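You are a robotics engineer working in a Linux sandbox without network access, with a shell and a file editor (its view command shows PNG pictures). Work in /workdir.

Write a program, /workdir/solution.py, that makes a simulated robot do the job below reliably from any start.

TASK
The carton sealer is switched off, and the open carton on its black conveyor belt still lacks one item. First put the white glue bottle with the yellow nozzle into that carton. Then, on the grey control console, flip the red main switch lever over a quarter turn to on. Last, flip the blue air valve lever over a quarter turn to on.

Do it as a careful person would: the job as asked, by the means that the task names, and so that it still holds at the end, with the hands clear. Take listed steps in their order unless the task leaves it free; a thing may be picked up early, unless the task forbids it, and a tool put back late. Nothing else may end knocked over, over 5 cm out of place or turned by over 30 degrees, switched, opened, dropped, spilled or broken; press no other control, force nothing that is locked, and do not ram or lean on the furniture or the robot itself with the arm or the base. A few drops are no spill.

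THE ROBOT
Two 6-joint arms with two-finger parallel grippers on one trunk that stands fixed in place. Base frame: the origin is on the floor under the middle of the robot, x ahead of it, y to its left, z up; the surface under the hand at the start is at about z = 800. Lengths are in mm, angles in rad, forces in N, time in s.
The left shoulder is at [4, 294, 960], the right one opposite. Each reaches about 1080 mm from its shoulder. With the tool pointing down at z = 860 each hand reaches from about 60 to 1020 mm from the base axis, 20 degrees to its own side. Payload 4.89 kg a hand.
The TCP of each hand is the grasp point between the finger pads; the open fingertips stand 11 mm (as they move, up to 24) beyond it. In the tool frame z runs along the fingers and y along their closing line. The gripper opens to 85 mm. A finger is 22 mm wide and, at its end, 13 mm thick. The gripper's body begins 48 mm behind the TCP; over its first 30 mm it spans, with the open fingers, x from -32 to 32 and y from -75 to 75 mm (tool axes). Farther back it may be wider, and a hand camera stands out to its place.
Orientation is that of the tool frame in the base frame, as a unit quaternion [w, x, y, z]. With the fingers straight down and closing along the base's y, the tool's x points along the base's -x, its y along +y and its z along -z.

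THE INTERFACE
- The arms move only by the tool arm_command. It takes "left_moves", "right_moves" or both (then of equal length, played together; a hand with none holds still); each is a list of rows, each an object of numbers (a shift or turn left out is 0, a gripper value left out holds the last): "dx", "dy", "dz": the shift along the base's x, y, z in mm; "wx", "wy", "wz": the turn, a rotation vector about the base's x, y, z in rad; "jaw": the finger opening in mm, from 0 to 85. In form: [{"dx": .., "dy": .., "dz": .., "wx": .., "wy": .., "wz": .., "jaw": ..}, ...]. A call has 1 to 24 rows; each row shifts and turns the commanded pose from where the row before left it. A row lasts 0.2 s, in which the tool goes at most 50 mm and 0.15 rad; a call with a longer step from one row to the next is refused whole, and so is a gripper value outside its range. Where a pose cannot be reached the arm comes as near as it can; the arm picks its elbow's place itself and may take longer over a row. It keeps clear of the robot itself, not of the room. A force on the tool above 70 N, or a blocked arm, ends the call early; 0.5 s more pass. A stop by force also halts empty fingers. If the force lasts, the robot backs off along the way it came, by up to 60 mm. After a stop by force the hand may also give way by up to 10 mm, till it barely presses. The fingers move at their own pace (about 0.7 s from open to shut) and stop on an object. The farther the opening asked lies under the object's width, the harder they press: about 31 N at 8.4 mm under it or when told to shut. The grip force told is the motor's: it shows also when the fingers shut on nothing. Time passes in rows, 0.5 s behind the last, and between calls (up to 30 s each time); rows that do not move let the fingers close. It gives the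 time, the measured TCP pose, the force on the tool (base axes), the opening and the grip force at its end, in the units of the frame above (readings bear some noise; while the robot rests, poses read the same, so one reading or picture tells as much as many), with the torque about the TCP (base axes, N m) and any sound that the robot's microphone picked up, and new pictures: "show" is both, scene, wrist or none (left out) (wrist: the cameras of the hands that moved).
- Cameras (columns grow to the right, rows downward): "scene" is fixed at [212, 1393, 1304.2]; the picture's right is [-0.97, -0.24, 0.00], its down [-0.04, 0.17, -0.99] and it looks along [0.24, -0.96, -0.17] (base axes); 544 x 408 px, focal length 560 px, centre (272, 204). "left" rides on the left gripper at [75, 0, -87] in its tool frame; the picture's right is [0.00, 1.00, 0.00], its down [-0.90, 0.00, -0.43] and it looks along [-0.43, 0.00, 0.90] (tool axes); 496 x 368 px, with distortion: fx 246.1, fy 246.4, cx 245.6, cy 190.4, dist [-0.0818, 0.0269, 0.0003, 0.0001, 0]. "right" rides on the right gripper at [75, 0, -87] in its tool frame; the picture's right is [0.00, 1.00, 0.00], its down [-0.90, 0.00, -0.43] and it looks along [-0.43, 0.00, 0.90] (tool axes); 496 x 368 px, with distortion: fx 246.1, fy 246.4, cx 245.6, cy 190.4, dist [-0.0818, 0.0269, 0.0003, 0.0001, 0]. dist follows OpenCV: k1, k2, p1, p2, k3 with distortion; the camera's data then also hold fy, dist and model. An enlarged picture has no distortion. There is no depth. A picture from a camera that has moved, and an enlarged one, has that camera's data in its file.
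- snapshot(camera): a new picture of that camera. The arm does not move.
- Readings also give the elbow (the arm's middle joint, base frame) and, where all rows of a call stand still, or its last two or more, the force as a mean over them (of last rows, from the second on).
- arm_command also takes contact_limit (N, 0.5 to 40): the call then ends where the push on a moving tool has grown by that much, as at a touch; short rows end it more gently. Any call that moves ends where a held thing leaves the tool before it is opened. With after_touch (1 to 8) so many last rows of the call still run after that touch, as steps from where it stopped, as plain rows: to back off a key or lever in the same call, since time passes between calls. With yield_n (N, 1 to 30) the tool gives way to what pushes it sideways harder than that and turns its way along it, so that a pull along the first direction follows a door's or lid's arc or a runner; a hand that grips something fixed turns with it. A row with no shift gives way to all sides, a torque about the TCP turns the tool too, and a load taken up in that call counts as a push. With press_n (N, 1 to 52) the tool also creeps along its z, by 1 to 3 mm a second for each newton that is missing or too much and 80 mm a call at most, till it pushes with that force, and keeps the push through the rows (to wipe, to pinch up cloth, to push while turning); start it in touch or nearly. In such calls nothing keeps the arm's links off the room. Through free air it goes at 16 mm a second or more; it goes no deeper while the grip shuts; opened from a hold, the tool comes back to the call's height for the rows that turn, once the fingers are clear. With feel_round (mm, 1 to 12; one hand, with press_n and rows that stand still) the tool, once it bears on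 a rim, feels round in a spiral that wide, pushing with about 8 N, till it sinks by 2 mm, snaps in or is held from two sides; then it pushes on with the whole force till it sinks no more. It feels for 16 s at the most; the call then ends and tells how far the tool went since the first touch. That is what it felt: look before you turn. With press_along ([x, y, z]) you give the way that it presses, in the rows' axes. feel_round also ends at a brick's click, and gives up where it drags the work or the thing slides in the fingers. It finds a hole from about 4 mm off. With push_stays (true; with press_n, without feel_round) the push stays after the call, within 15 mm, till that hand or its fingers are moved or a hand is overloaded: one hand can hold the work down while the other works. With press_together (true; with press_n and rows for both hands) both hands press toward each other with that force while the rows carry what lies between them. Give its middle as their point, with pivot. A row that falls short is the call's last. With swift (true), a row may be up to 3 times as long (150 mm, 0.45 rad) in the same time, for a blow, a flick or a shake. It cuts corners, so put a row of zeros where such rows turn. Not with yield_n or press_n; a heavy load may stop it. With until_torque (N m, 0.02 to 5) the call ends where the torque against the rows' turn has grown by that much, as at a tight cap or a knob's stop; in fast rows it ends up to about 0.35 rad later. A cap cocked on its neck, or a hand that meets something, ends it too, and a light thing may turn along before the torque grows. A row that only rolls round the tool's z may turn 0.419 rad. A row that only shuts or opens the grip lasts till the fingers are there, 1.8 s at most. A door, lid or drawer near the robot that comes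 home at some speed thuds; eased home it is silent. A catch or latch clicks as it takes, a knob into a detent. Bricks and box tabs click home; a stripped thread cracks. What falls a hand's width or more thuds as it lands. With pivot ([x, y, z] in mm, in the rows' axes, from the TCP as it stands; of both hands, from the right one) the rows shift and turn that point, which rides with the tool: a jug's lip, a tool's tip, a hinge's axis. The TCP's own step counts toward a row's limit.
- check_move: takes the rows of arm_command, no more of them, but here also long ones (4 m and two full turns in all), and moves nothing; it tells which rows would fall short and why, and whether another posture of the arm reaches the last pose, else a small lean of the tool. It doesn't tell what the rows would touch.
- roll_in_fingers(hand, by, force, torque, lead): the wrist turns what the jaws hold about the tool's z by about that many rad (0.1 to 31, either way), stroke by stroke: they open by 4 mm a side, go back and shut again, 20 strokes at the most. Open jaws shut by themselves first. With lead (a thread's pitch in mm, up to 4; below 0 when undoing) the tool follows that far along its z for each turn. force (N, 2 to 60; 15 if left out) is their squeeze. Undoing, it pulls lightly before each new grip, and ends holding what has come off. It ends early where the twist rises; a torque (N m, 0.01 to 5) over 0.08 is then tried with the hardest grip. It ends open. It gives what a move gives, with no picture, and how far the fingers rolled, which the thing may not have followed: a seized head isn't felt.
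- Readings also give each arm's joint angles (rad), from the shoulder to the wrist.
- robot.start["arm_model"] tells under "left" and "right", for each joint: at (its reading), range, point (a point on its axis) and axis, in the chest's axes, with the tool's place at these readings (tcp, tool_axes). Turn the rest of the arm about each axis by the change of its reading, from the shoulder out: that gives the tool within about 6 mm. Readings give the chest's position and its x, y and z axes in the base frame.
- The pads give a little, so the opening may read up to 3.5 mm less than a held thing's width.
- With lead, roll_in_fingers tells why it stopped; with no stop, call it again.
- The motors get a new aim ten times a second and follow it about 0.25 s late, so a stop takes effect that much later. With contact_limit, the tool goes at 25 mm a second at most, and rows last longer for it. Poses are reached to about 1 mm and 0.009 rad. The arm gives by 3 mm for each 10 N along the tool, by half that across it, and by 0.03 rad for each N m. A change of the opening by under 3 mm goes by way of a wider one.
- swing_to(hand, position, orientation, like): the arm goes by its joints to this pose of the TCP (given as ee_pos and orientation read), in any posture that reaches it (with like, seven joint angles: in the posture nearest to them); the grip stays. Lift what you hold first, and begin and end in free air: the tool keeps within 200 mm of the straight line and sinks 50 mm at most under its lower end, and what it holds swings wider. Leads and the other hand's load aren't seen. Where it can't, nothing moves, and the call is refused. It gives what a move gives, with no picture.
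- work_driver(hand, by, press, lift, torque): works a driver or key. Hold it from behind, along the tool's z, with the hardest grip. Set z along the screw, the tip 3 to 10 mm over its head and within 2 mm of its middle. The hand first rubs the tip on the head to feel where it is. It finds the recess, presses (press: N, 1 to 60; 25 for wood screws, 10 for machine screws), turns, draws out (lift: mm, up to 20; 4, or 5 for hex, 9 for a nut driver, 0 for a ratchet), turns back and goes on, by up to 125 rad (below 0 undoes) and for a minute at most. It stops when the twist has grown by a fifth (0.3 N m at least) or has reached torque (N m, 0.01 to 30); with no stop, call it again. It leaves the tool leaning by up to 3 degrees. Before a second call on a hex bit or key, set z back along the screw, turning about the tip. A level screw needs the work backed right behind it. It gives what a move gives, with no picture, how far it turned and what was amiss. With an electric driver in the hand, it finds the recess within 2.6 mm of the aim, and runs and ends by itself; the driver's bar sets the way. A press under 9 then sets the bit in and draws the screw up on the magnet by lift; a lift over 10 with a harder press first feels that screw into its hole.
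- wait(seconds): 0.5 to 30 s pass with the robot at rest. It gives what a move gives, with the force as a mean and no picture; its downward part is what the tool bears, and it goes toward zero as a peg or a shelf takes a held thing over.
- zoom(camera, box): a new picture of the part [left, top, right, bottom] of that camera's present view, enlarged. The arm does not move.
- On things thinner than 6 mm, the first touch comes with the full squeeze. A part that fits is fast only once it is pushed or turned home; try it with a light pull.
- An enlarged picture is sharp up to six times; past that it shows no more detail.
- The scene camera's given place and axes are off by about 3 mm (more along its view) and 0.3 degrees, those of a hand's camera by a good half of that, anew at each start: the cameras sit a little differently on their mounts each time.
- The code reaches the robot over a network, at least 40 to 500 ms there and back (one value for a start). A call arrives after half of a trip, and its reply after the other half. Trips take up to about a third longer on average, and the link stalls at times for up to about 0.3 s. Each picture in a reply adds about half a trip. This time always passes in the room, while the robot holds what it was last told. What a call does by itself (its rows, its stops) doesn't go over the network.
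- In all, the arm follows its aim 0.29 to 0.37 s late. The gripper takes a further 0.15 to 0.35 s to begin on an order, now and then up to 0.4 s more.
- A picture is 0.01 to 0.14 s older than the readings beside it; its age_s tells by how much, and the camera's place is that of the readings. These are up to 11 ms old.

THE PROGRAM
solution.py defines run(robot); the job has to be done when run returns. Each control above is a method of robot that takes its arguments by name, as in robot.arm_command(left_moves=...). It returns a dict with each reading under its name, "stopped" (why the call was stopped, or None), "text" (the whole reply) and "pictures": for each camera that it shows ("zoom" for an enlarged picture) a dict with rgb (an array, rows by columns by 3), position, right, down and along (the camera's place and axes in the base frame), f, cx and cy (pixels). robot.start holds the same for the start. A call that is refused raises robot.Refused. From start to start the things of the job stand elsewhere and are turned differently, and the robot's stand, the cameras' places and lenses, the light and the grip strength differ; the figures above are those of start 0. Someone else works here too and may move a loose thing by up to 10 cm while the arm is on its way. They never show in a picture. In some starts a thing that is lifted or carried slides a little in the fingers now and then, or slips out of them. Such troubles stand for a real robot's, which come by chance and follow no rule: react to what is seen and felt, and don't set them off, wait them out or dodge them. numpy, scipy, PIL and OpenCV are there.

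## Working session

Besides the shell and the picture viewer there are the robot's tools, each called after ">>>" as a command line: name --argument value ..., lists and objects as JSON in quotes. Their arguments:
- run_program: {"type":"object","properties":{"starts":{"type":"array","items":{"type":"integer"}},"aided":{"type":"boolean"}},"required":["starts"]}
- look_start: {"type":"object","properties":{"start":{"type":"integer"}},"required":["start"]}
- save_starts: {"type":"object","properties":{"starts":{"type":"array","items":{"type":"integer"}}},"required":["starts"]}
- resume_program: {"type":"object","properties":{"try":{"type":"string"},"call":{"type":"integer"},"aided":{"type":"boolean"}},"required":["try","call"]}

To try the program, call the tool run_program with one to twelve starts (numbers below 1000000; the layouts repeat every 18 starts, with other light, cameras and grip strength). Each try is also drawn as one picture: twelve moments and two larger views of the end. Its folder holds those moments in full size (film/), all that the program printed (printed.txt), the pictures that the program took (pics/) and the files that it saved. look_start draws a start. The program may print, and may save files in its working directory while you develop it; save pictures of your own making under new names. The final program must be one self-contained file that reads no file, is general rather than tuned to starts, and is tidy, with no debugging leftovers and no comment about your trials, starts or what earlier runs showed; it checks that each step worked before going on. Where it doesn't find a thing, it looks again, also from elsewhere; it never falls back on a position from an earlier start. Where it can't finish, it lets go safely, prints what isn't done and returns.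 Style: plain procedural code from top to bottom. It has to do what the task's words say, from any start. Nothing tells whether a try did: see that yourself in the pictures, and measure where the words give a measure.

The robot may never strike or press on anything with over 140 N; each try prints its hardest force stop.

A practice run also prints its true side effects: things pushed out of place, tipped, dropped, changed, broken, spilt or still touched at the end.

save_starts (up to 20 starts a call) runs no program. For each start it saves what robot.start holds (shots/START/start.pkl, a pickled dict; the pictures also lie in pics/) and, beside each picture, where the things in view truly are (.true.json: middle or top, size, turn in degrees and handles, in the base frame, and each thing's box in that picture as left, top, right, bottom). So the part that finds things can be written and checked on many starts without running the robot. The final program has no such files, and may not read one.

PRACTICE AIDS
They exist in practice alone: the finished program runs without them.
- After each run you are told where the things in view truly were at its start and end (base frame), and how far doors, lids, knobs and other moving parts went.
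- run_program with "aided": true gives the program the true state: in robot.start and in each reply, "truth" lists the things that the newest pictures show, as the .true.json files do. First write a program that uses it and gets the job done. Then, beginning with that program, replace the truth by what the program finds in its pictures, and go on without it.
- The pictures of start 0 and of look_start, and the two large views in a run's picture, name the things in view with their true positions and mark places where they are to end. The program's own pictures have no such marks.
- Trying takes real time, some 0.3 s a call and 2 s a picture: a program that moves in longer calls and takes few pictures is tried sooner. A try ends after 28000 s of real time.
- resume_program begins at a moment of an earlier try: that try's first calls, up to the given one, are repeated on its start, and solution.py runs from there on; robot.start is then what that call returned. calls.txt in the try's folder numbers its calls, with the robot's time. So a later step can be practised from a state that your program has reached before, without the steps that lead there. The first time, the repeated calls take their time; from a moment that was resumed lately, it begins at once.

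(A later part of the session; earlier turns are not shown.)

View /workdir/view/scene0.png

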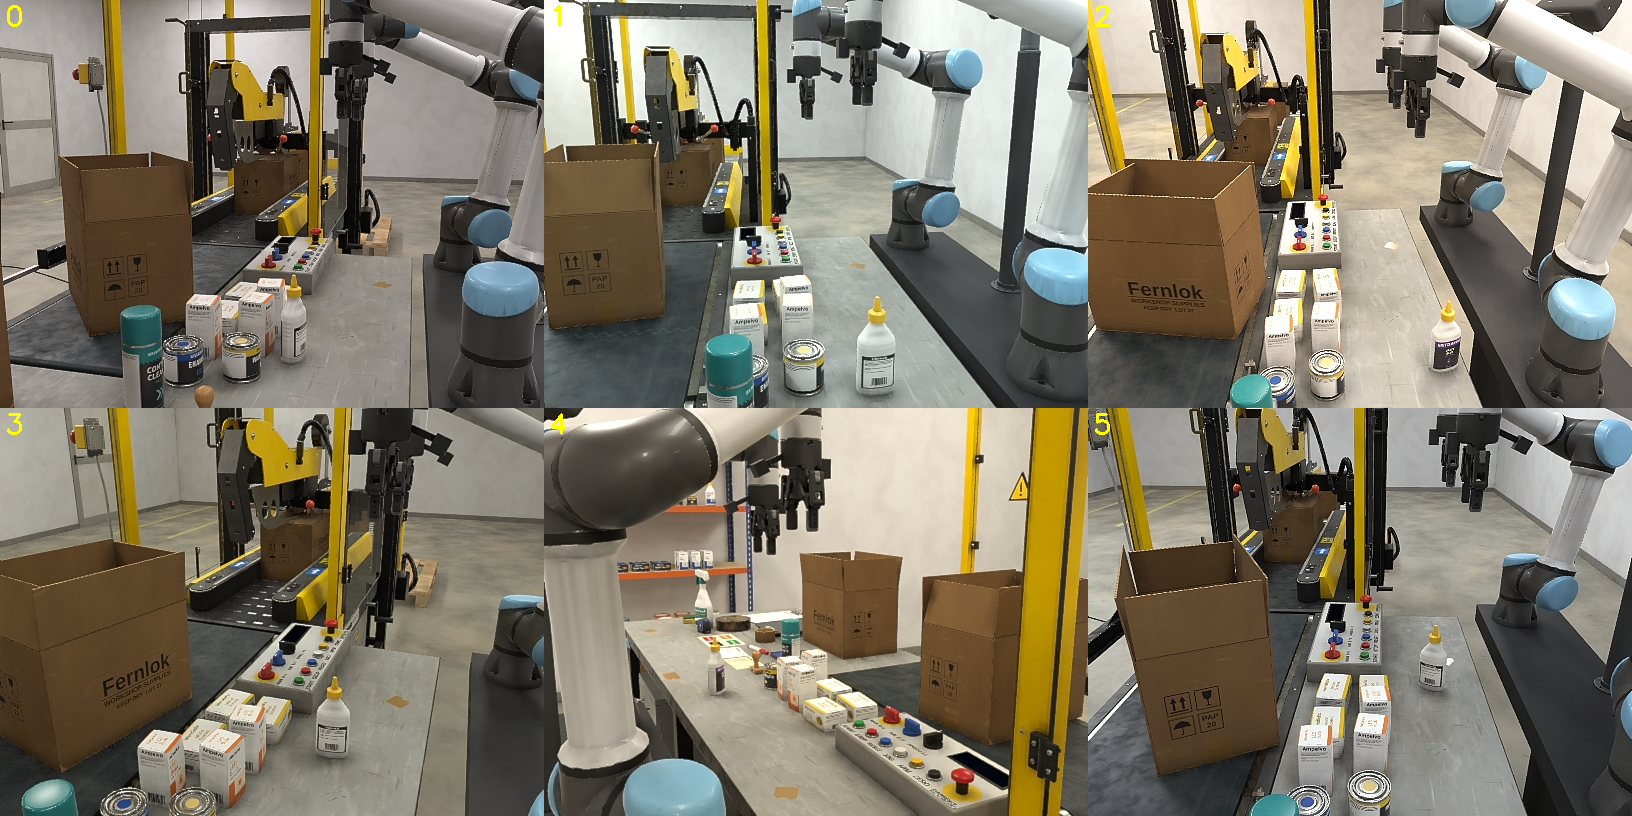

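View /workdir/view/left0.png

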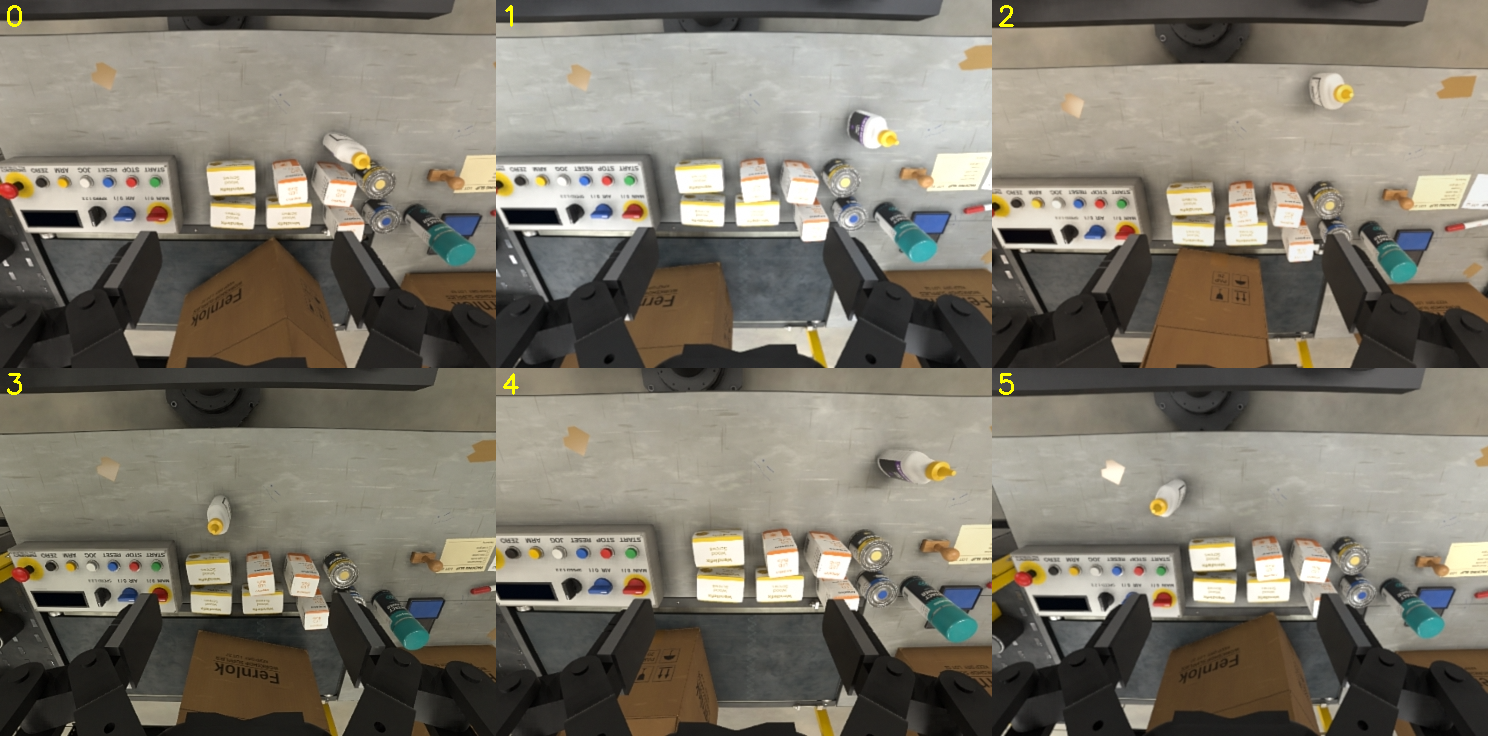

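View /workdir/view/scene1.png

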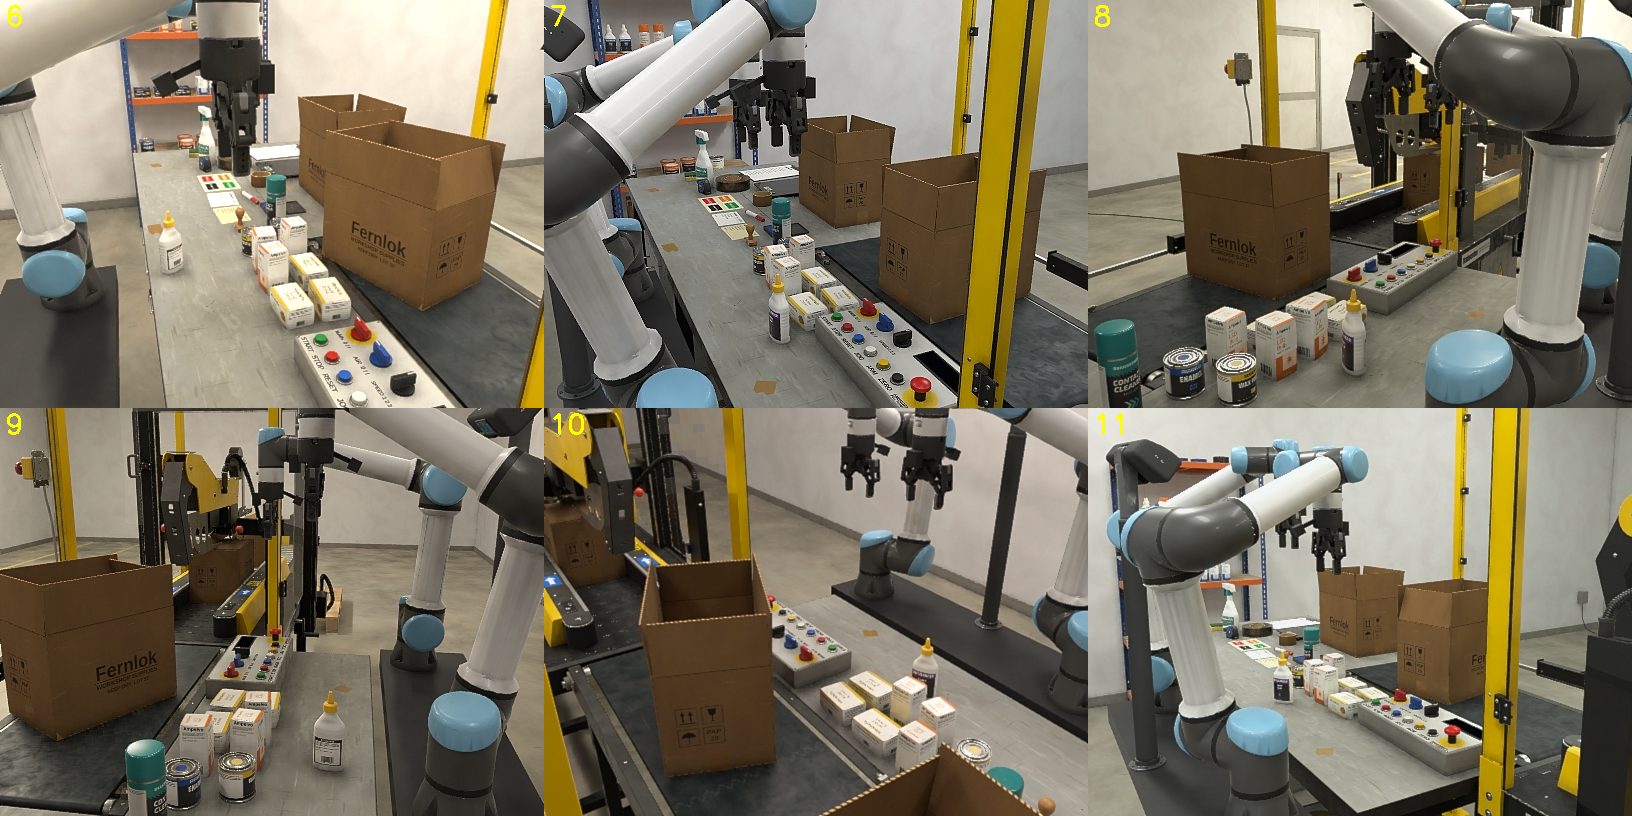

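View /workdir/view/scene2.png

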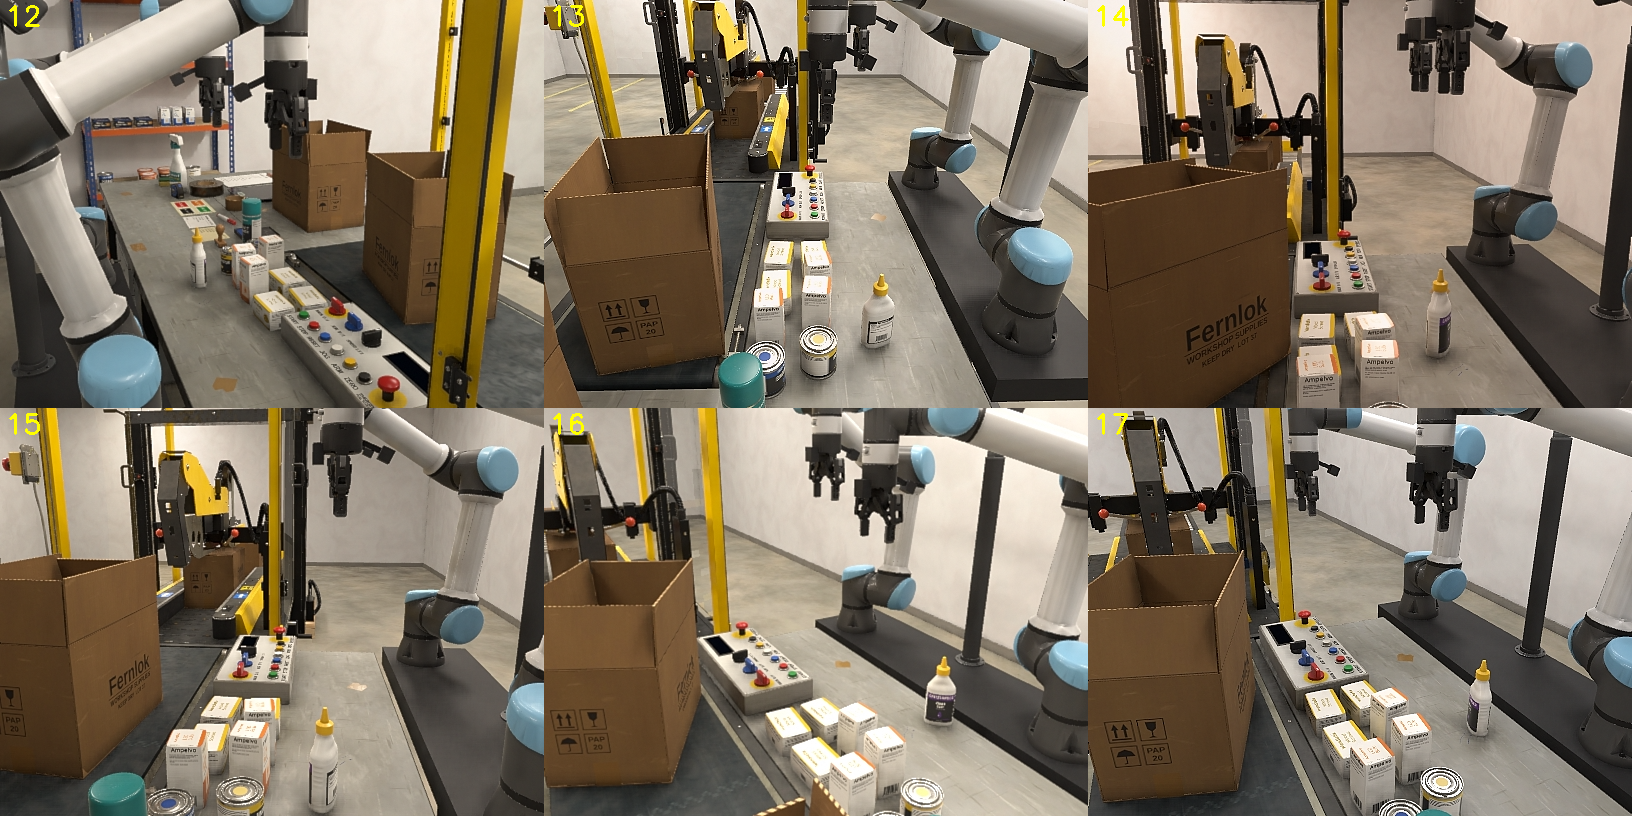

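View /workdir/view/left1.png

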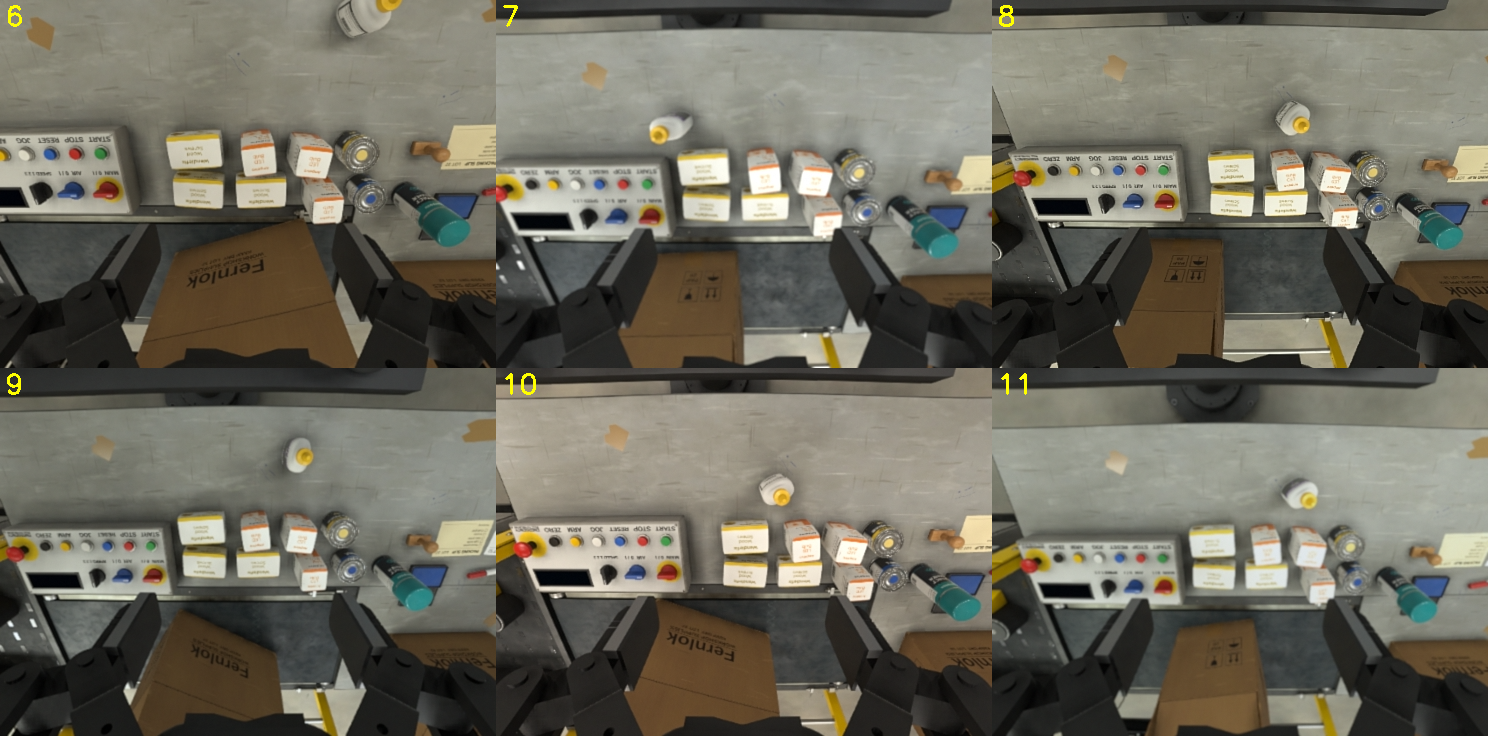

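View /workdir/view/left2.png

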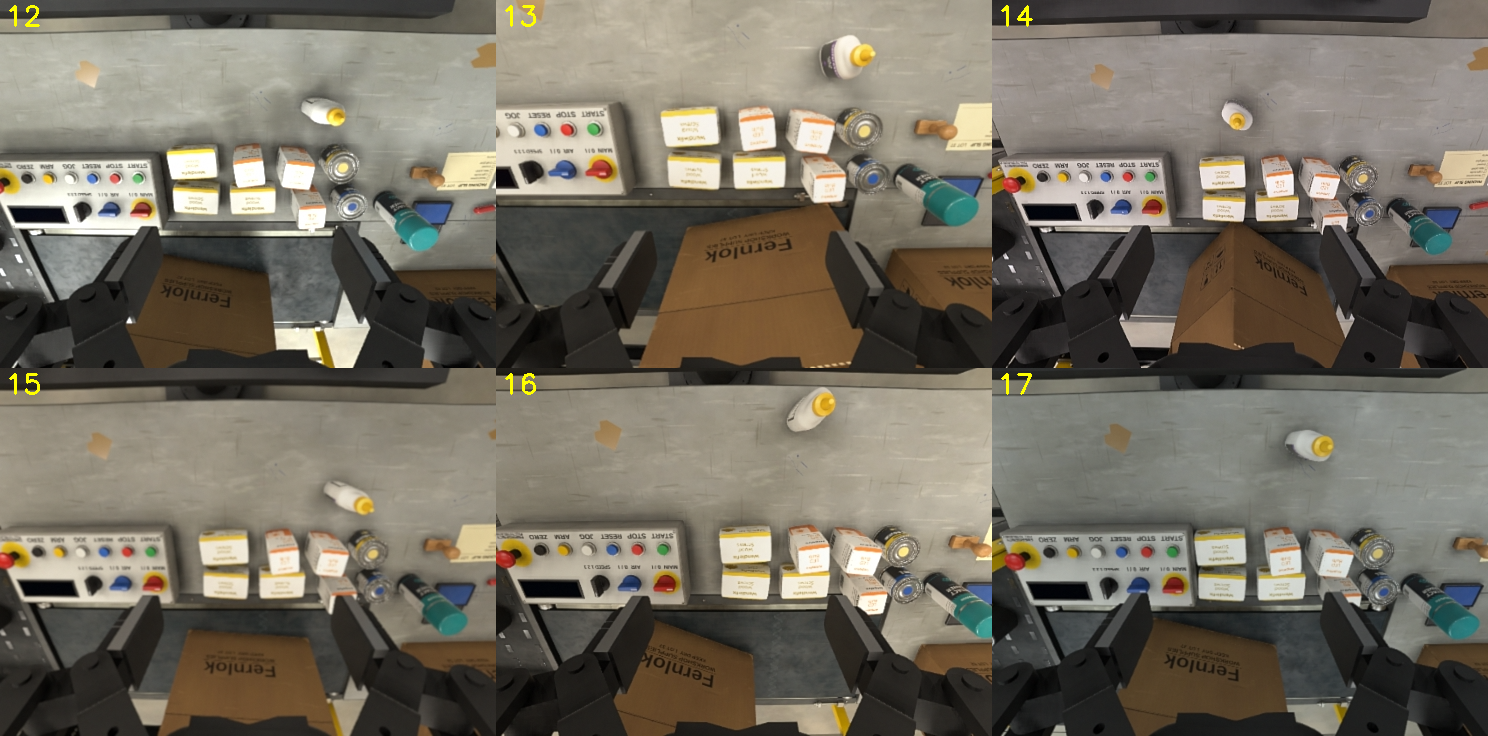

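```bash
cd /workdir; python3 -c "
import json
for s in (6,13,17):
  for c in ['scene','left','right']:
    for t in json.load(open(f'shots/{s}/pics/000_{c}.true.json'))['things']:
        if 'flap' in t['name'] or 'carton' in t['name']: print(s,c,t)
"
```

```text
6 scene {'name': 'front flap of the open carton', 'centre': [800.0, 256.0, 1120.0], 'handles': [[798.0, 255.0, 1165.0]], 'moves': 'turns', 'axis': [-0.32, 0.95, 0.0], 'pivot': [802.0, 256.0, 1062.0], 'now': -2.0, 'shut_open': [90.0, 0.0], 'box': [326, 130, 441, 212]}
6 scene {'name': 'trailing flap of the open carton', 'centre': [858.0, 460.0, 1115.0], 'handles': [[859.0, 458.0, 1161.0]], 'moves': 'turns', 'axis': [0.95, 0.32, 0.0], 'pivot': [857.0, 463.0, 1057.0], 'now': 3.0, 'shut_open': [90.0, 0.0], 'box': [332, 122, 389, 146]}
6 left {'name': 'front flap of the open carton', 'centre': [800.0, 256.0, 1120.0], 'handles': [[798.0, 255.0, 1165.0]], 'moves': 'turns', 'axis': [-0.32, 0.95, 0.0], 'pivot': [802.0, 256.0, 1062.0], 'now': -2.0, 'shut_open': [90.0, 0.0], 'box': [134, 299, 360, 380]}
6 left {'name': 'trailing flap of the open carton', 'centre': [858.0, 460.0, 1115.0], 'handles': [[859.0, 458.0, 1161.0]], 'moves': 'turns', 'axis': [0.95, 0.32, 0.0], 'pivot': [857.0, 463.0, 1057.0], 'now': 3.0, 'shut_open': [90.0, 0.0]}
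6 right {'name': 'front flap of the open carton', 'centre': [800.0, 256.0, 1120.0], 'handles': [[798.0, 255.0, 1165.0]], 'moves': 'turns', 'axis': [-0.32, 0.95, 0.0], 'pivot': [802.0, 256.0, 1062.0], 'now': -2.0, 'shut_open': [90.0, 0.0], 'box': [343, 356, 491, 385]}
6 right {'name': 'trailing flap of the open carton', 'centre': [858.0, 460.0, 1115.0], 'handles': [[859.0, 458.0, 1161.0]], 'moves': 'turns', 'axis': [0.95, 0.32, 0.0], 'pivot': [857.0, 463.0, 1057.0], 'now': 3.0, 'shut_open': [90.0, 0.0]}
13 scene {'name': 'back flap of the open carton', 'centre': [734.0, 309.0, 1120.0], 'handles': [[732.0, 308.0, 1165.0]], 'moves': 'turns', 'axis': [-0.2, 0.98, 0.0], 'pivot': [737.0, 309.0, 1062.0], 'now': -3.0, 'shut_open': [90.0, 0.0], 'box': [162, 130, 168, 249]}
13 scene {'name': 'leading flap of the open carton', 'centre': [821.0, 491.0, 1113.0], 'handles': [[824.0, 478.0, 1156.0]], 'moves': 'turns', 'axis': [0.98, 0.2, 0.0], 'pivot': [818.0, 507.0, 1057.0], 'now': 17.0, 'shut_open': [90.0, 0.0], 'box': [11, 186, 165, 268]}
13 scene {'name': 'trailing flap of the open carton', 'centre': [888.0, 161.0, 1115.0], 'handles': [[887.0, 163.0, 1161.0]], 'moves': 'turns', 'axis': [-0.98, -0.2, 0.0], 'pivot': [889.0, 158.0, 1057.0], 'now': 3.0, 'shut_open': [90.0, 0.0], 'box': [58, 133, 163, 185]}
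13 left {'name': 'back flap of the open carton', 'centre': [734.0, 309.0, 1120.0], 'handles': [[732.0, 308.0, 1165.0]], 'moves': 'turns', 'axis': [-0.2, 0.98, 0.0], 'pivot': [737.0, 309.0, 1062.0], 'now': -3.0, 'shut_open': [90.0, 0.0], 'box': [138, 286, 369, 384]}
13 left {'name': 'leading flap of the open carton', 'centre': [821.0, 491.0, 1113.0], 'handles': [[824.0, 478.0, 1156.0]], 'moves': 'turns', 'axis': [0.98, 0.2, 0.0], 'pivot': [818.0, 507.0, 1057.0], 'now': 17.0, 'shut_open': [90.0, 0.0]}
13 left {'name': 'trailing flap of the open carton', 'centre': [888.0, 161.0, 1115.0], 'handles': [[887.0, 163.0, 1161.0]], 'moves': 'turns', 'axis': [-0.98, -0.2, 0.0], 'pivot': [889.0, 158.0, 1057.0], 'now': 3.0, 'shut_open': [90.0, 0.0]}
13 right {'name': 'back flap of the open carton', 'centre': [734.0, 309.0, 1120.0], 'handles': [[732.0, 308.0, 1165.0]], 'moves': 'turns', 'axis': [-0.2, 0.98, 0.0], 'pivot': [737.0, 309.0, 1062.0], 'now': -3.0, 'shut_open': [90.0, 0.0], 'box': [348, 298, 504, 380]}
13 right {'name': 'leading flap of the open carton', 'centre': [821.0, 491.0, 1113.0], 'handles': [[824.0, 478.0, 1156.0]], 'moves': 'turns', 'axis': [0.98, 0.2, 0.0], 'pivot': [818.0, 507.0, 1057.0], 'now': 17.0, 'shut_open': [90.0, 0.0]}
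13 right {'name': 'trailing flap of the open carton', 'centre': [888.0, 161.0, 1115.0], 'handles': [[887.0, 163.0, 1161.0]], 'moves': 'turns', 'axis': [-0.98, -0.2, 0.0], 'pivot': [889.0, 158.0, 1057.0], 'now': 3.0, 'shut_open': [90.0, 0.0], 'box': [348, 323, 354, 345]}
17 scene {'name': 'trailing flap of the open carton', 'centre': [843.0, -141.0, 1115.0], 'handles': [[844.0, -138.0, 1161.0]], 'moves': 'turns', 'axis': [-0.96, 0.29, 0.0], 'pivot': [842.0, -144.0, 1057.0], 'now': 3.0, 'shut_open': [90.0, 0.0], 'box': [46, 145, 151, 197]}
17 scene {'name': 'back flap of the open carton', 'centre': [778.0, 62.0, 1120.0], 'handles': [[776.0, 63.0, 1165.0]], 'moves': 'turns', 'axis': [0.29, 0.96, 0.0], 'pivot': [781.0, 61.0, 1062.0], 'now': -3.0, 'shut_open': [90.0, 0.0], 'box': [126, 142, 158, 263]}
17 left {'name': 'trailing flap of the open carton', 'centre': [843.0, -141.0, 1115.0], 'handles': [[844.0, -138.0, 1161.0]], 'moves': 'turns', 'axis': [-0.96, 0.29, 0.0], 'pivot': [842.0, -144.0, 1057.0], 'now': 3.0, 'shut_open': [90.0, 0.0]}
17 left {'name': 'back flap of the open carton', 'centre': [778.0, 62.0, 1120.0], 'handles': [[776.0, 63.0, 1165.0]], 'moves': 'turns', 'axis': [0.29, 0.96, 0.0], 'pivot': [781.0, 61.0, 1062.0], 'now': -3.0, 'shut_open': [90.0, 0.0], 'box': [131, 338, 185, 376]}
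17 right {'name': 'trailing flap of the open carton', 'centre': [843.0, -141.0, 1115.0], 'handles': [[844.0, -138.0, 1161.0]], 'moves': 'turns', 'axis': [-0.96, 0.29, 0.0], 'pivot': [842.0, -144.0, 1057.0], 'now': 3.0, 'shut_open': [90.0, 0.0], 'box': [305, 308, 370, 385]}
17 right {'name': 'back flap of the open carton', 'centre': [778.0, 62.0, 1120.0], 'handles': [[776.0, 63.0, 1165.0]], 'moves': 'turns', 'axis': [0.29, 0.96, 0.0], 'pivot': [781.0, 61.0, 1062.0], 'now': -3.0, 'shut_open': [90.0, 0.0], 'box': [420, 324, 504, 383]}
```

```bash
cd /workdir; cat > kin.py <<'E'
import numpy as np
from scipy.spatial.transform import Rotation as Rot
def fk_model(m, q, chest=np.array([0,0,960.])):
    P=np.array(m['point'],float); A=np.array(m['axis'],float); tcp=np.array(m['tcp'],float); R=np.array(m['tool_axes'],float).T
    for i in range(7):
        if np.linalg.norm(A[i])<.5: continue
        r=Rot.from_rotvec(A[i]/np.linalg.norm(A[i])*(q[i]-m['at'][i])).as_matrix()
        o=P[i].copy()
        P[i+1:]=(P[i+1:]-o)@r.T+o; A[i+1:]=A[i+1:]@r.T; tcp=r@(tcp-o)+o; R=r@R
    return tcp+chest,R,P+chest,A
if __name__=='__main__':
    import pickle
    np.set_printoptions(precision=3,suppress=True)
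    for s in (0,5,9):
      d=pickle.load(open(f'shots/{s}/start.pkl','rb'))
      for h in ('left','right'):
        m=d['arm_model'][h]
        t,R,P,A=fk_model(m,np.zeros(7))
        print(h,t,R,P,A,sep='\n')
        print(m['range'])
E
python3 kin.py | head -90
cat > solution.py <<'E'
import numpy as np, json, pickle
from scipy.spatial.transform import Rotation as Rot
def pose(st,h):
    q=st[h+'_orientation']
    return np.array(st[h+'_ee_pos'],float), Rot.from_quat([q[1],q[2],q[3],q[0]])
DOWN=Rot.from_quat([0,1,0,0])
def goto(robot,st,h,p,R,show='none'):
    p0,R0=pose(st,h)
    dp=np.array(p)-p0; w=(R*R0.inv()).as_rotvec()
    n=int(max(np.linalg.norm(dp)/40,np.linalg.norm(w)/.12))+1
    rows=[dict(dx=dp[0]/n,dy=dp[1]/n,dz=dp[2]/n,wx=w[0]/n,wy=w[1]/n,wz=w[2]/n)]*n
    for i in range(0,n,24):
        st=robot.arm_command(**{h+'_moves':rows[i:i+24]},show=show)
    return st
def run(robot):
    st=robot.start
    R=Rot.from_rotvec([0,0,-0.3])*Rot.from_rotvec([0,-1.0,0])*DOWN
    st=goto(robot,st,'left',[600,150,1450],R)
    R=Rot.from_rotvec([0,0,-0.3])*Rot.from_rotvec([0,-0.8,0])*DOWN
    st=goto(robot,st,'left',[800,120,1400],R,'both')
    print(st['text'])
    for t in st.get('truth',[]): print(t)
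E
```

```text
left
[ 159.977   43.955 1777.029]
[[-1.  0.  0.]
 [-0. -0. -1.]
 [-0. -1.  0.]]
[[  60.     420.     960.   ]
 [  60.028  281.963  960.   ]
 [  60.028  281.963  960.   ]
 [  59.954  412.977 1385.031]
 [  60.01   412.995 1777.055]
 [  59.986  285.974 1777.055]
 [ 159.989  185.955 1777.064]]
[[ 0.  0. -1.]
 [-0.  1.  0.]
 [ 0.  0.  0.]
 [-0.  1.  0.]
 [ 0. -1. -0.]
 [ 1.  0.  0.]
 [-0.  1. -0.]]
[[-2.96706, 2.96706], [-1.65806, 1.95477], [0.0, 0.0], [0.03491, 2.86234], [-1.15192, 4.76475], [-2.96706, 2.96706], [-3.05433, 3.05433]]
right
[ 159.992  -44.011 1777.035]
[[-1.  0. -0.]
 [-0.  0.  1.]
 [ 0.  1. -0.]]
[[  60.    -420.     960.   ]
 [  59.95  -282.031  960.   ]
 [  59.95  -282.031  960.   ]
 [  59.995 -413.02  1385.01 ]
 [  60.062 -413.036 1777.052]
 [  59.997 -286.005 1777.052]
 [ 159.996 -186.011 1777.025]]
[[ 0.  0.  1.]
 [-0.  1.  0.]
 [ 0.  0.  0.]
 [-0.  1.  0.]
 [ 0. -1.  0.]
 [-1. -0.  0.]
 [-0.  1. -0.]]
[[-2.96706, 2.96706], [-1.65806, 1.95477], [0.0, 0.0], [0.03491, 2.86234], [-1.15192, 4.76475], [-2.96706, 2.96706], [-3.05433, 3.05433]]
left
[ 160.094   43.978 1776.97 ]
[[-1.  0.  0.]
 [-0. -0. -1.]
 [-0. -1.  0.]]
[[  60.     420.     960.   ]
 [  60.038  281.962  960.   ]
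 [  60.038  281.962  960.   ]
 [  60.035  412.988 1384.993]
 [  60.121  413.034 1777.001]
 [  60.086  285.974 1777.001]
 [ 160.089  185.978 1776.969]]
[[ 0.  0. -1.]
 [-0.  1.  0.]
 [ 0.  0.  0.]
 [-0.  1. -0.]
 [ 0. -1.  0.]
 [ 1.  0. -0.]
 [-0.  1. -0.]]
[[-2.96706, 2.96706], [-1.65806, 1.95477], [0.0, 0.0], [0.03491, 2.86234], [-1.15192, 4.76475], [-2.96706, 2.96706], [-3.05433, 3.05433]]
right
[ 160.051  -43.914 1776.854]
[[-1. -0.  0.]
 [ 0.  0.  1.]
 [-0.  1. -0.]]
[[  60.    -420.     960.   ]
 [  59.999 -282.043  960.   ]
 [  59.999 -282.043  960.   ]
 [  60.043 -413.007 1384.998]
 [  60.02  -413.016 1776.921]
 [  60.051 -285.979 1776.921]
 [ 160.035 -186.014 1776.866]]
[[ 0.  0.  1.]
 [ 0.  1.  0.]
 [ 0.  0.  0.]
 [ 0.  1. -0.]
 [-0. -1. -0.]
 [-1.  0. -0.]
 [ 0.  1. -0.]]
[[-2.96706, 2.96706], [-1.65806, 1.95477], [0.0, 0.0], [0.03491, 2.86234], [-1.15192, 4.76475], [-2.96706, 2.96706], [-3.05433, 3.05433]]
left
[ 159.919   43.972 1776.976]
[[-1. -0. -0.]
 [ 0. -0. -1.]
 [ 0. -1.  0.]]
[[  60.     420.     960.   ]
 [  60.008  281.985  960.   ]
 [  60.008  281.985  960.   ]
 [  59.975  412.947 1384.993]
 [  59.97   412.979 1777.028]
```

>>> run_program --starts '[0]' --aided true

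```text
start 0: the program ran to its end; ended at 5 s after 2 calls; force stops 0; side effects: none; picture: runs/002_start0/film.png
truly, at the start (base frame, mm): craft glue bottle middle [429.0, 354.0, 887.0], turned 78.0 degrees; main switch middle [590.0, -70.0, 872.0], turned to 0.0 degrees (shut 0.0, open 90.0); air valve middle [590.0, -150.0, 872.0], turned to 0.0 degrees (shut 0.0, open 90.0); reset button middle [505.0, -175.0, 866.0], slid to -0.0 (shut 0.0, open 5.0); stop button middle [505.0, -120.0, 866.0], slid to -0.0 (shut 0.0, open 5.0); jog button middle [505.0, -230.0, 866.0], slid to -0.0 (shut 0.0, open 5.0); start button middle [505.0, -65.0, 866.0], slid to -0.0 (shut 0.0, open 5.0)
truly, at the end (base frame, mm): craft glue bottle middle [429.0, 354.0, 887.0], turned 78.0 degrees; main switch middle [590.0, -70.0, 872.0], turned to 0.0 degrees (shut 0.0, open 90.0); air valve middle [590.0, -150.0, 872.0], turned to 0.0 degrees (shut 0.0, open 90.0); back flap of the open carton middle [814.0, 78.0, 1120.0], turned to -3.0 degrees (shut 90.0, open 0.0); leading flap of the open carton middle [801.0, 280.0, 1113.0], turned to 17.0 degrees (shut 90.0, open 0.0); front flap of the open carton middle [997.0, 235.0, 1120.0], turned to -2.0 degrees (shut 90.0, open 0.0); trailing flap of the open carton middle [1020.0, 24.0, 1115.0], turned to 3.0 degrees (shut 90.0, open 0.0); reset button middle [505.0, -175.0, 866.0], slid to -0.0 (shut 0.0, open 5.0); stop button middle [505.0, -120.0, 866.0], slid to -0.0 (shut 0.0, open 5.0); jog button middle [505.0, -230.0, 866.0], slid to -0.0 (shut 0.0, open 5.0); start button middle [505.0, -65.0, 866.0], slid to -0.0 (shut 0.0, open 5.0)
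truly, parts that move: main switch turns from 0 (shut) to 90 (open) degrees: 0 at the start, 0 to 0 on the way, 0 at the end; air valve turns from 0 (shut) to 90 (open) degrees: 0 at the start, 0 to 0 on the way, 0 at the end; reset button slides from 0 (shut) to 5 (open) mm: -0 at the start, -0 to -0 on the way, -0 at the end; stop button slides from 0 (shut) to 5 (open) mm: -0 at the start, -0 to -0 on the way, -0 at the end; jog button slides from 0 (shut) to 5 (open) mm: -0 at the start, -0 to -0 on the way, -0 at the end; start button slides from 0 (shut) to 5 (open) mm: -0 at the start, -0 to -0 on the way, -0 at the end; back flap of the open carton turns from 90 (shut) to 0 (open) degrees: -3 at the start, -3 to -3 on the way, -3 at the end; leading flap of the open carton turns from 90 (shut) to 0 (open) degrees: 17 at the start, 17 to 17 on the way, 17 at the end
er_force: 0.0
right_joint angles: [0.396, -0.208, 0.0, 1.41, 1.204, 1.573, 0.396]
right_elbow: [-22.2, -446.1, 1376.7]
left joints allow a turn about the tool's z of: [2.967, -3.142]
chest position: [-0.1, -0.2, 960.2]
chest axes: [[1.0, -0.0001, -0.0001], [0.0001, 1.0, 0.0001], [0.0001, -0.0001, 1.0]]
{'name': 'craft glue bottle', 'centre': [429.0, 354.0, 887.0], 'size': [66.0, 42.0, 175.0], 'yaw': 78.0, 'tilt': 0, 'foot_top_z': [800.0, 975.0]}
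{'name': 'main switch', 'centre': [590.0, -70.0, 872.0], 'handles': [[590.0, -70.0, 881.0]], 'moves': 'turns', 'axis': [0.0, 0.0, -1.0], 'pivot': [590.0, -70.0, 860.0], 'now': 0.0, 'shut_open': [0.0, 90.0]}
{'name': 'air valve', 'centre': [590.0, -150.0, 872.0], 'handles': [[590.0, -150.0, 881.0]], 'moves': 'turns', 'axis': [0.0, 0.0, -1.0], 'pivot': [590.0, -150.0, 860.0], 'now': 0.0, 'shut_open': [0.0, 90.0]}
{'name': 'back flap of the open carton', 'centre': [814.0, 78.0, 1120.0], 'handles': [[812.0, 77.0, 1165.0]], 'moves': 'turns', 'axis': [-0.65, 0.76, 0.0], 'pivot': [816.0, 80.0, 1062.0], 'now': -3.0, 'shut_open': [90.0, 0.0]}
{'name': 'leading flap of the open carton', 'centre': [801.0, 280.0, 1113.0], 'handles': [[810.0, 269.0, 1156.0]], 'moves': 'turns', 'axis': [0.76, 0.65, 0.0], 'pivot': [790.0, 292.0, 1057.0], 'now': 17.0, 'shut_open': [90.0, 0.0]}
{'name': 'front flap of the open carton', 'centre': [997.0, 235.0, 1120.0], 'handles': [[999.0, 236.0, 1165.0]], 'moves': 'turns', 'axis': [0.65, -0.76, 0.0], 'pivot': [996.0, 234.0, 1062.0], 'now': -2.0, 'shut_open': [90.0, 0.0]}
{'name': 'trailing flap of the open carton', 'centre': [1020.0, 24.0, 1115.0], 'handles': [[1018.0, 25.0, 1161.0]], 'moves': 'turns', 'axis': [-0.76, -0.65, 0.0], 'pivot': [1022.0, 21.0, 1057.0], 'now': 3.0, 'shut_open': [90.0, 0.0]}
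{'name': 'reset button', 'centre': [505.0, -175.0, 866.0], 'handles': [[505.0, -175.0, 872.0]], 'moves': 'slides', 'axis': [0.0, 0.0, -1.0], 'now': -0.0, 'shut_open': [0.0, 5.0]}
{'name': 'stop button', 'centre': [505.0, -120.0, 866.0], 'handles': [[505.0, -120.0, 872.0]], 'moves': 'slides', 'axis': [0.0, 0.0, -1.0], 'now': -0.0, 'shut_open': [0.0, 5.0]}
{'name': 'jog button', 'centre': [505.0, -230.0, 866.0], 'handles': [[505.0, -230.0, 872.0]], 'moves': 'slides', 'axis': [0.0, 0.0, -1.0], 'now': -0.0, 'shut_open': [0.0, 5.0]}
{'name': 'start button', 'centre': [505.0, -65.0, 866.0], 'handles': [[505.0, -65.0, 872.0]], 'moves': 'slides', 'axis': [0.0, 0.0, -1.0], 'now': -0.0, 'shut_open': [0.0, 5.0]}
```

```bash
cd /workdir; ls -R runs/002_start0; cat runs/002_start0/calls.txt; head -30 runs/002_start0/printed.txt
```

```text
runs/002_start0:
calls.txt
film
film.png
pics
printed.txt
solution.py

runs/002_start0/film:
00_0s.png
01_0s.png
02_0s.png
03_5s.png
04_5s.png
05_5s.png
06_5s.png
07_5s.png
08_5s.png
09_5s.png
10_5s.png
11_5s.png

runs/002_start0/pics:
000_left.json
000_left.png
000_right.json
000_right.png
000_scene.json
000_scene.png
002_left.json
002_left.png
002_scene.json
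002_scene.png
1 2.7 s arm_command
2 4.6 s arm_command
time: 4.6
left_ee_pos: [798.2, 122.2, 1403.4]
left_orientation: [0.386, 0.138, 0.91, -0.059]
left_wrist_force: [-0.8, 0.4, 0.4]
left_wrist_torque: [-0.02, 0.0, 0.01]
left_width: 85.4
left_finger_force: 0.0
left_joint angles: [0.19, 0.431, 0.0, 0.735, 1.965, 1.491, -0.077]
left_elbow: [229.9, 379.7, 1347.5]
right_ee_pos: [358.0, -150.9, 1275.3]
right_orientation: [0.001, 0.0, 1.0, 0.0]
right_wrist_force: [0.3, -0.3, -0.5]
right_wrist_torque: [0.01, 0.0, -0.01]
right_width: 85.4
right_finger_force: 0.0
right_joint angles: [0.396, -0.208, 0.0, 1.41, 1.204, 1.573, 0.396]
right_elbow: [-22.2, -446.1, 1376.7]
left joints allow a turn about the tool's z of: [2.967, -3.142]
chest position: [-0.1, -0.2, 960.2]
chest axes: [[1.0, -0.0001, -0.0001], [0.0001, 1.0, 0.0001], [0.0001, -0.0001, 1.0]]
{'name': 'craft glue bottle', 'centre': [429.0, 354.0, 887.0], 'size': [66.0, 42.0, 175.0], 'yaw': 78.0, 'tilt': 0, 'foot_top_z': [800.0, 975.0]}
{'name': 'main switch', 'centre': [590.0, -70.0, 872.0], 'handles': [[590.0, -70.0, 881.0]], 'moves': 'turns', 'axis': [0.0, 0.0, -1.0], 'pivot': [590.0, -70.0, 860.0], 'now': 0.0, 'shut_open': [0.0, 90.0]}
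{'name': 'air valve', 'centre': [590.0, -150.0, 872.0], 'handles': [[590.0, -150.0, 881.0]], 'moves': 'turns', 'axis': [0.0, 0.0, -1.0], 'pivot': [590.0, -150.0, 860.0], 'now': 0.0, 'shut_open': [0.0, 90.0]}
{'name': 'back flap of the open carton', 'centre': [814.0, 78.0, 1120.0], 'handles': [[812.0, 77.0, 1165.0]], 'moves': 'turns', 'axis': [-0.65, 0.76, 0.0], 'pivot': [816.0, 80.0, 1062.0], 'now': -3.0, 'shut_open': [90.0, 0.0]}
{'name': 'leading flap of the open carton', 'centre': [801.0, 280.0, 1113.0], 'handles': [[810.0, 269.0, 1156.0]], 'moves': 'turns', 'axis': [0.76, 0.65, 0.0], 'pivot': [790.0, 292.0, 1057.0], 'now': 17.0, 'shut_open': [90.0, 0.0]}
{'name': 'front flap of the open carton', 'centre': [997.0, 235.0, 1120.0], 'handles': [[999.0, 236.0, 1165.0]], 'moves': 'turns', 'axis': [0.65, -0.76, 0.0], 'pivot': [996.0, 234.0, 1062.0], 'now': -2.0, 'shut_open': [90.0, 0.0]}
{'name': 'trailing flap of the open carton', 'centre': [1020.0, 24.0, 1115.0], 'handles': [[1018.0, 25.0, 1161.0]], 'moves': 'turns', 'axis': [-0.76, -0.65, 0.0], 'pivot': [1022.0, 21.0, 1057.0], 'now': 3.0, 'shut_open': [90.0, 0.0]}
{'name': 'reset button', 'centre': [505.0, -175.0, 866.0], 'handles': [[505.0, -175.0, 872.0]], 'moves': 'slides', 'axis': [0.0, 0.0, -1.0], 'now': -0.0, 'shut_open': [0.0, 5.0]}
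{'name': 'stop button', 'centre': [505.0, -120.0, 866.0], 'handles': [[505.0, -120.0, 872.0]], 'moves': 'slides', 'axis': [0.0, 0.0, -1.0], 'now': -0.0, 'shut_open': [0.0, 5.0]}
{'name': 'jog button', 'centre': [505.0, -230.0, 866.0], 'handles': [[505.0, -230.0, 872.0]], 'moves': 'slides', 'axis': [0.0, 0.0, -1.0], 'now': -0.0, 'shut_open': [0.0, 5.0]}
```

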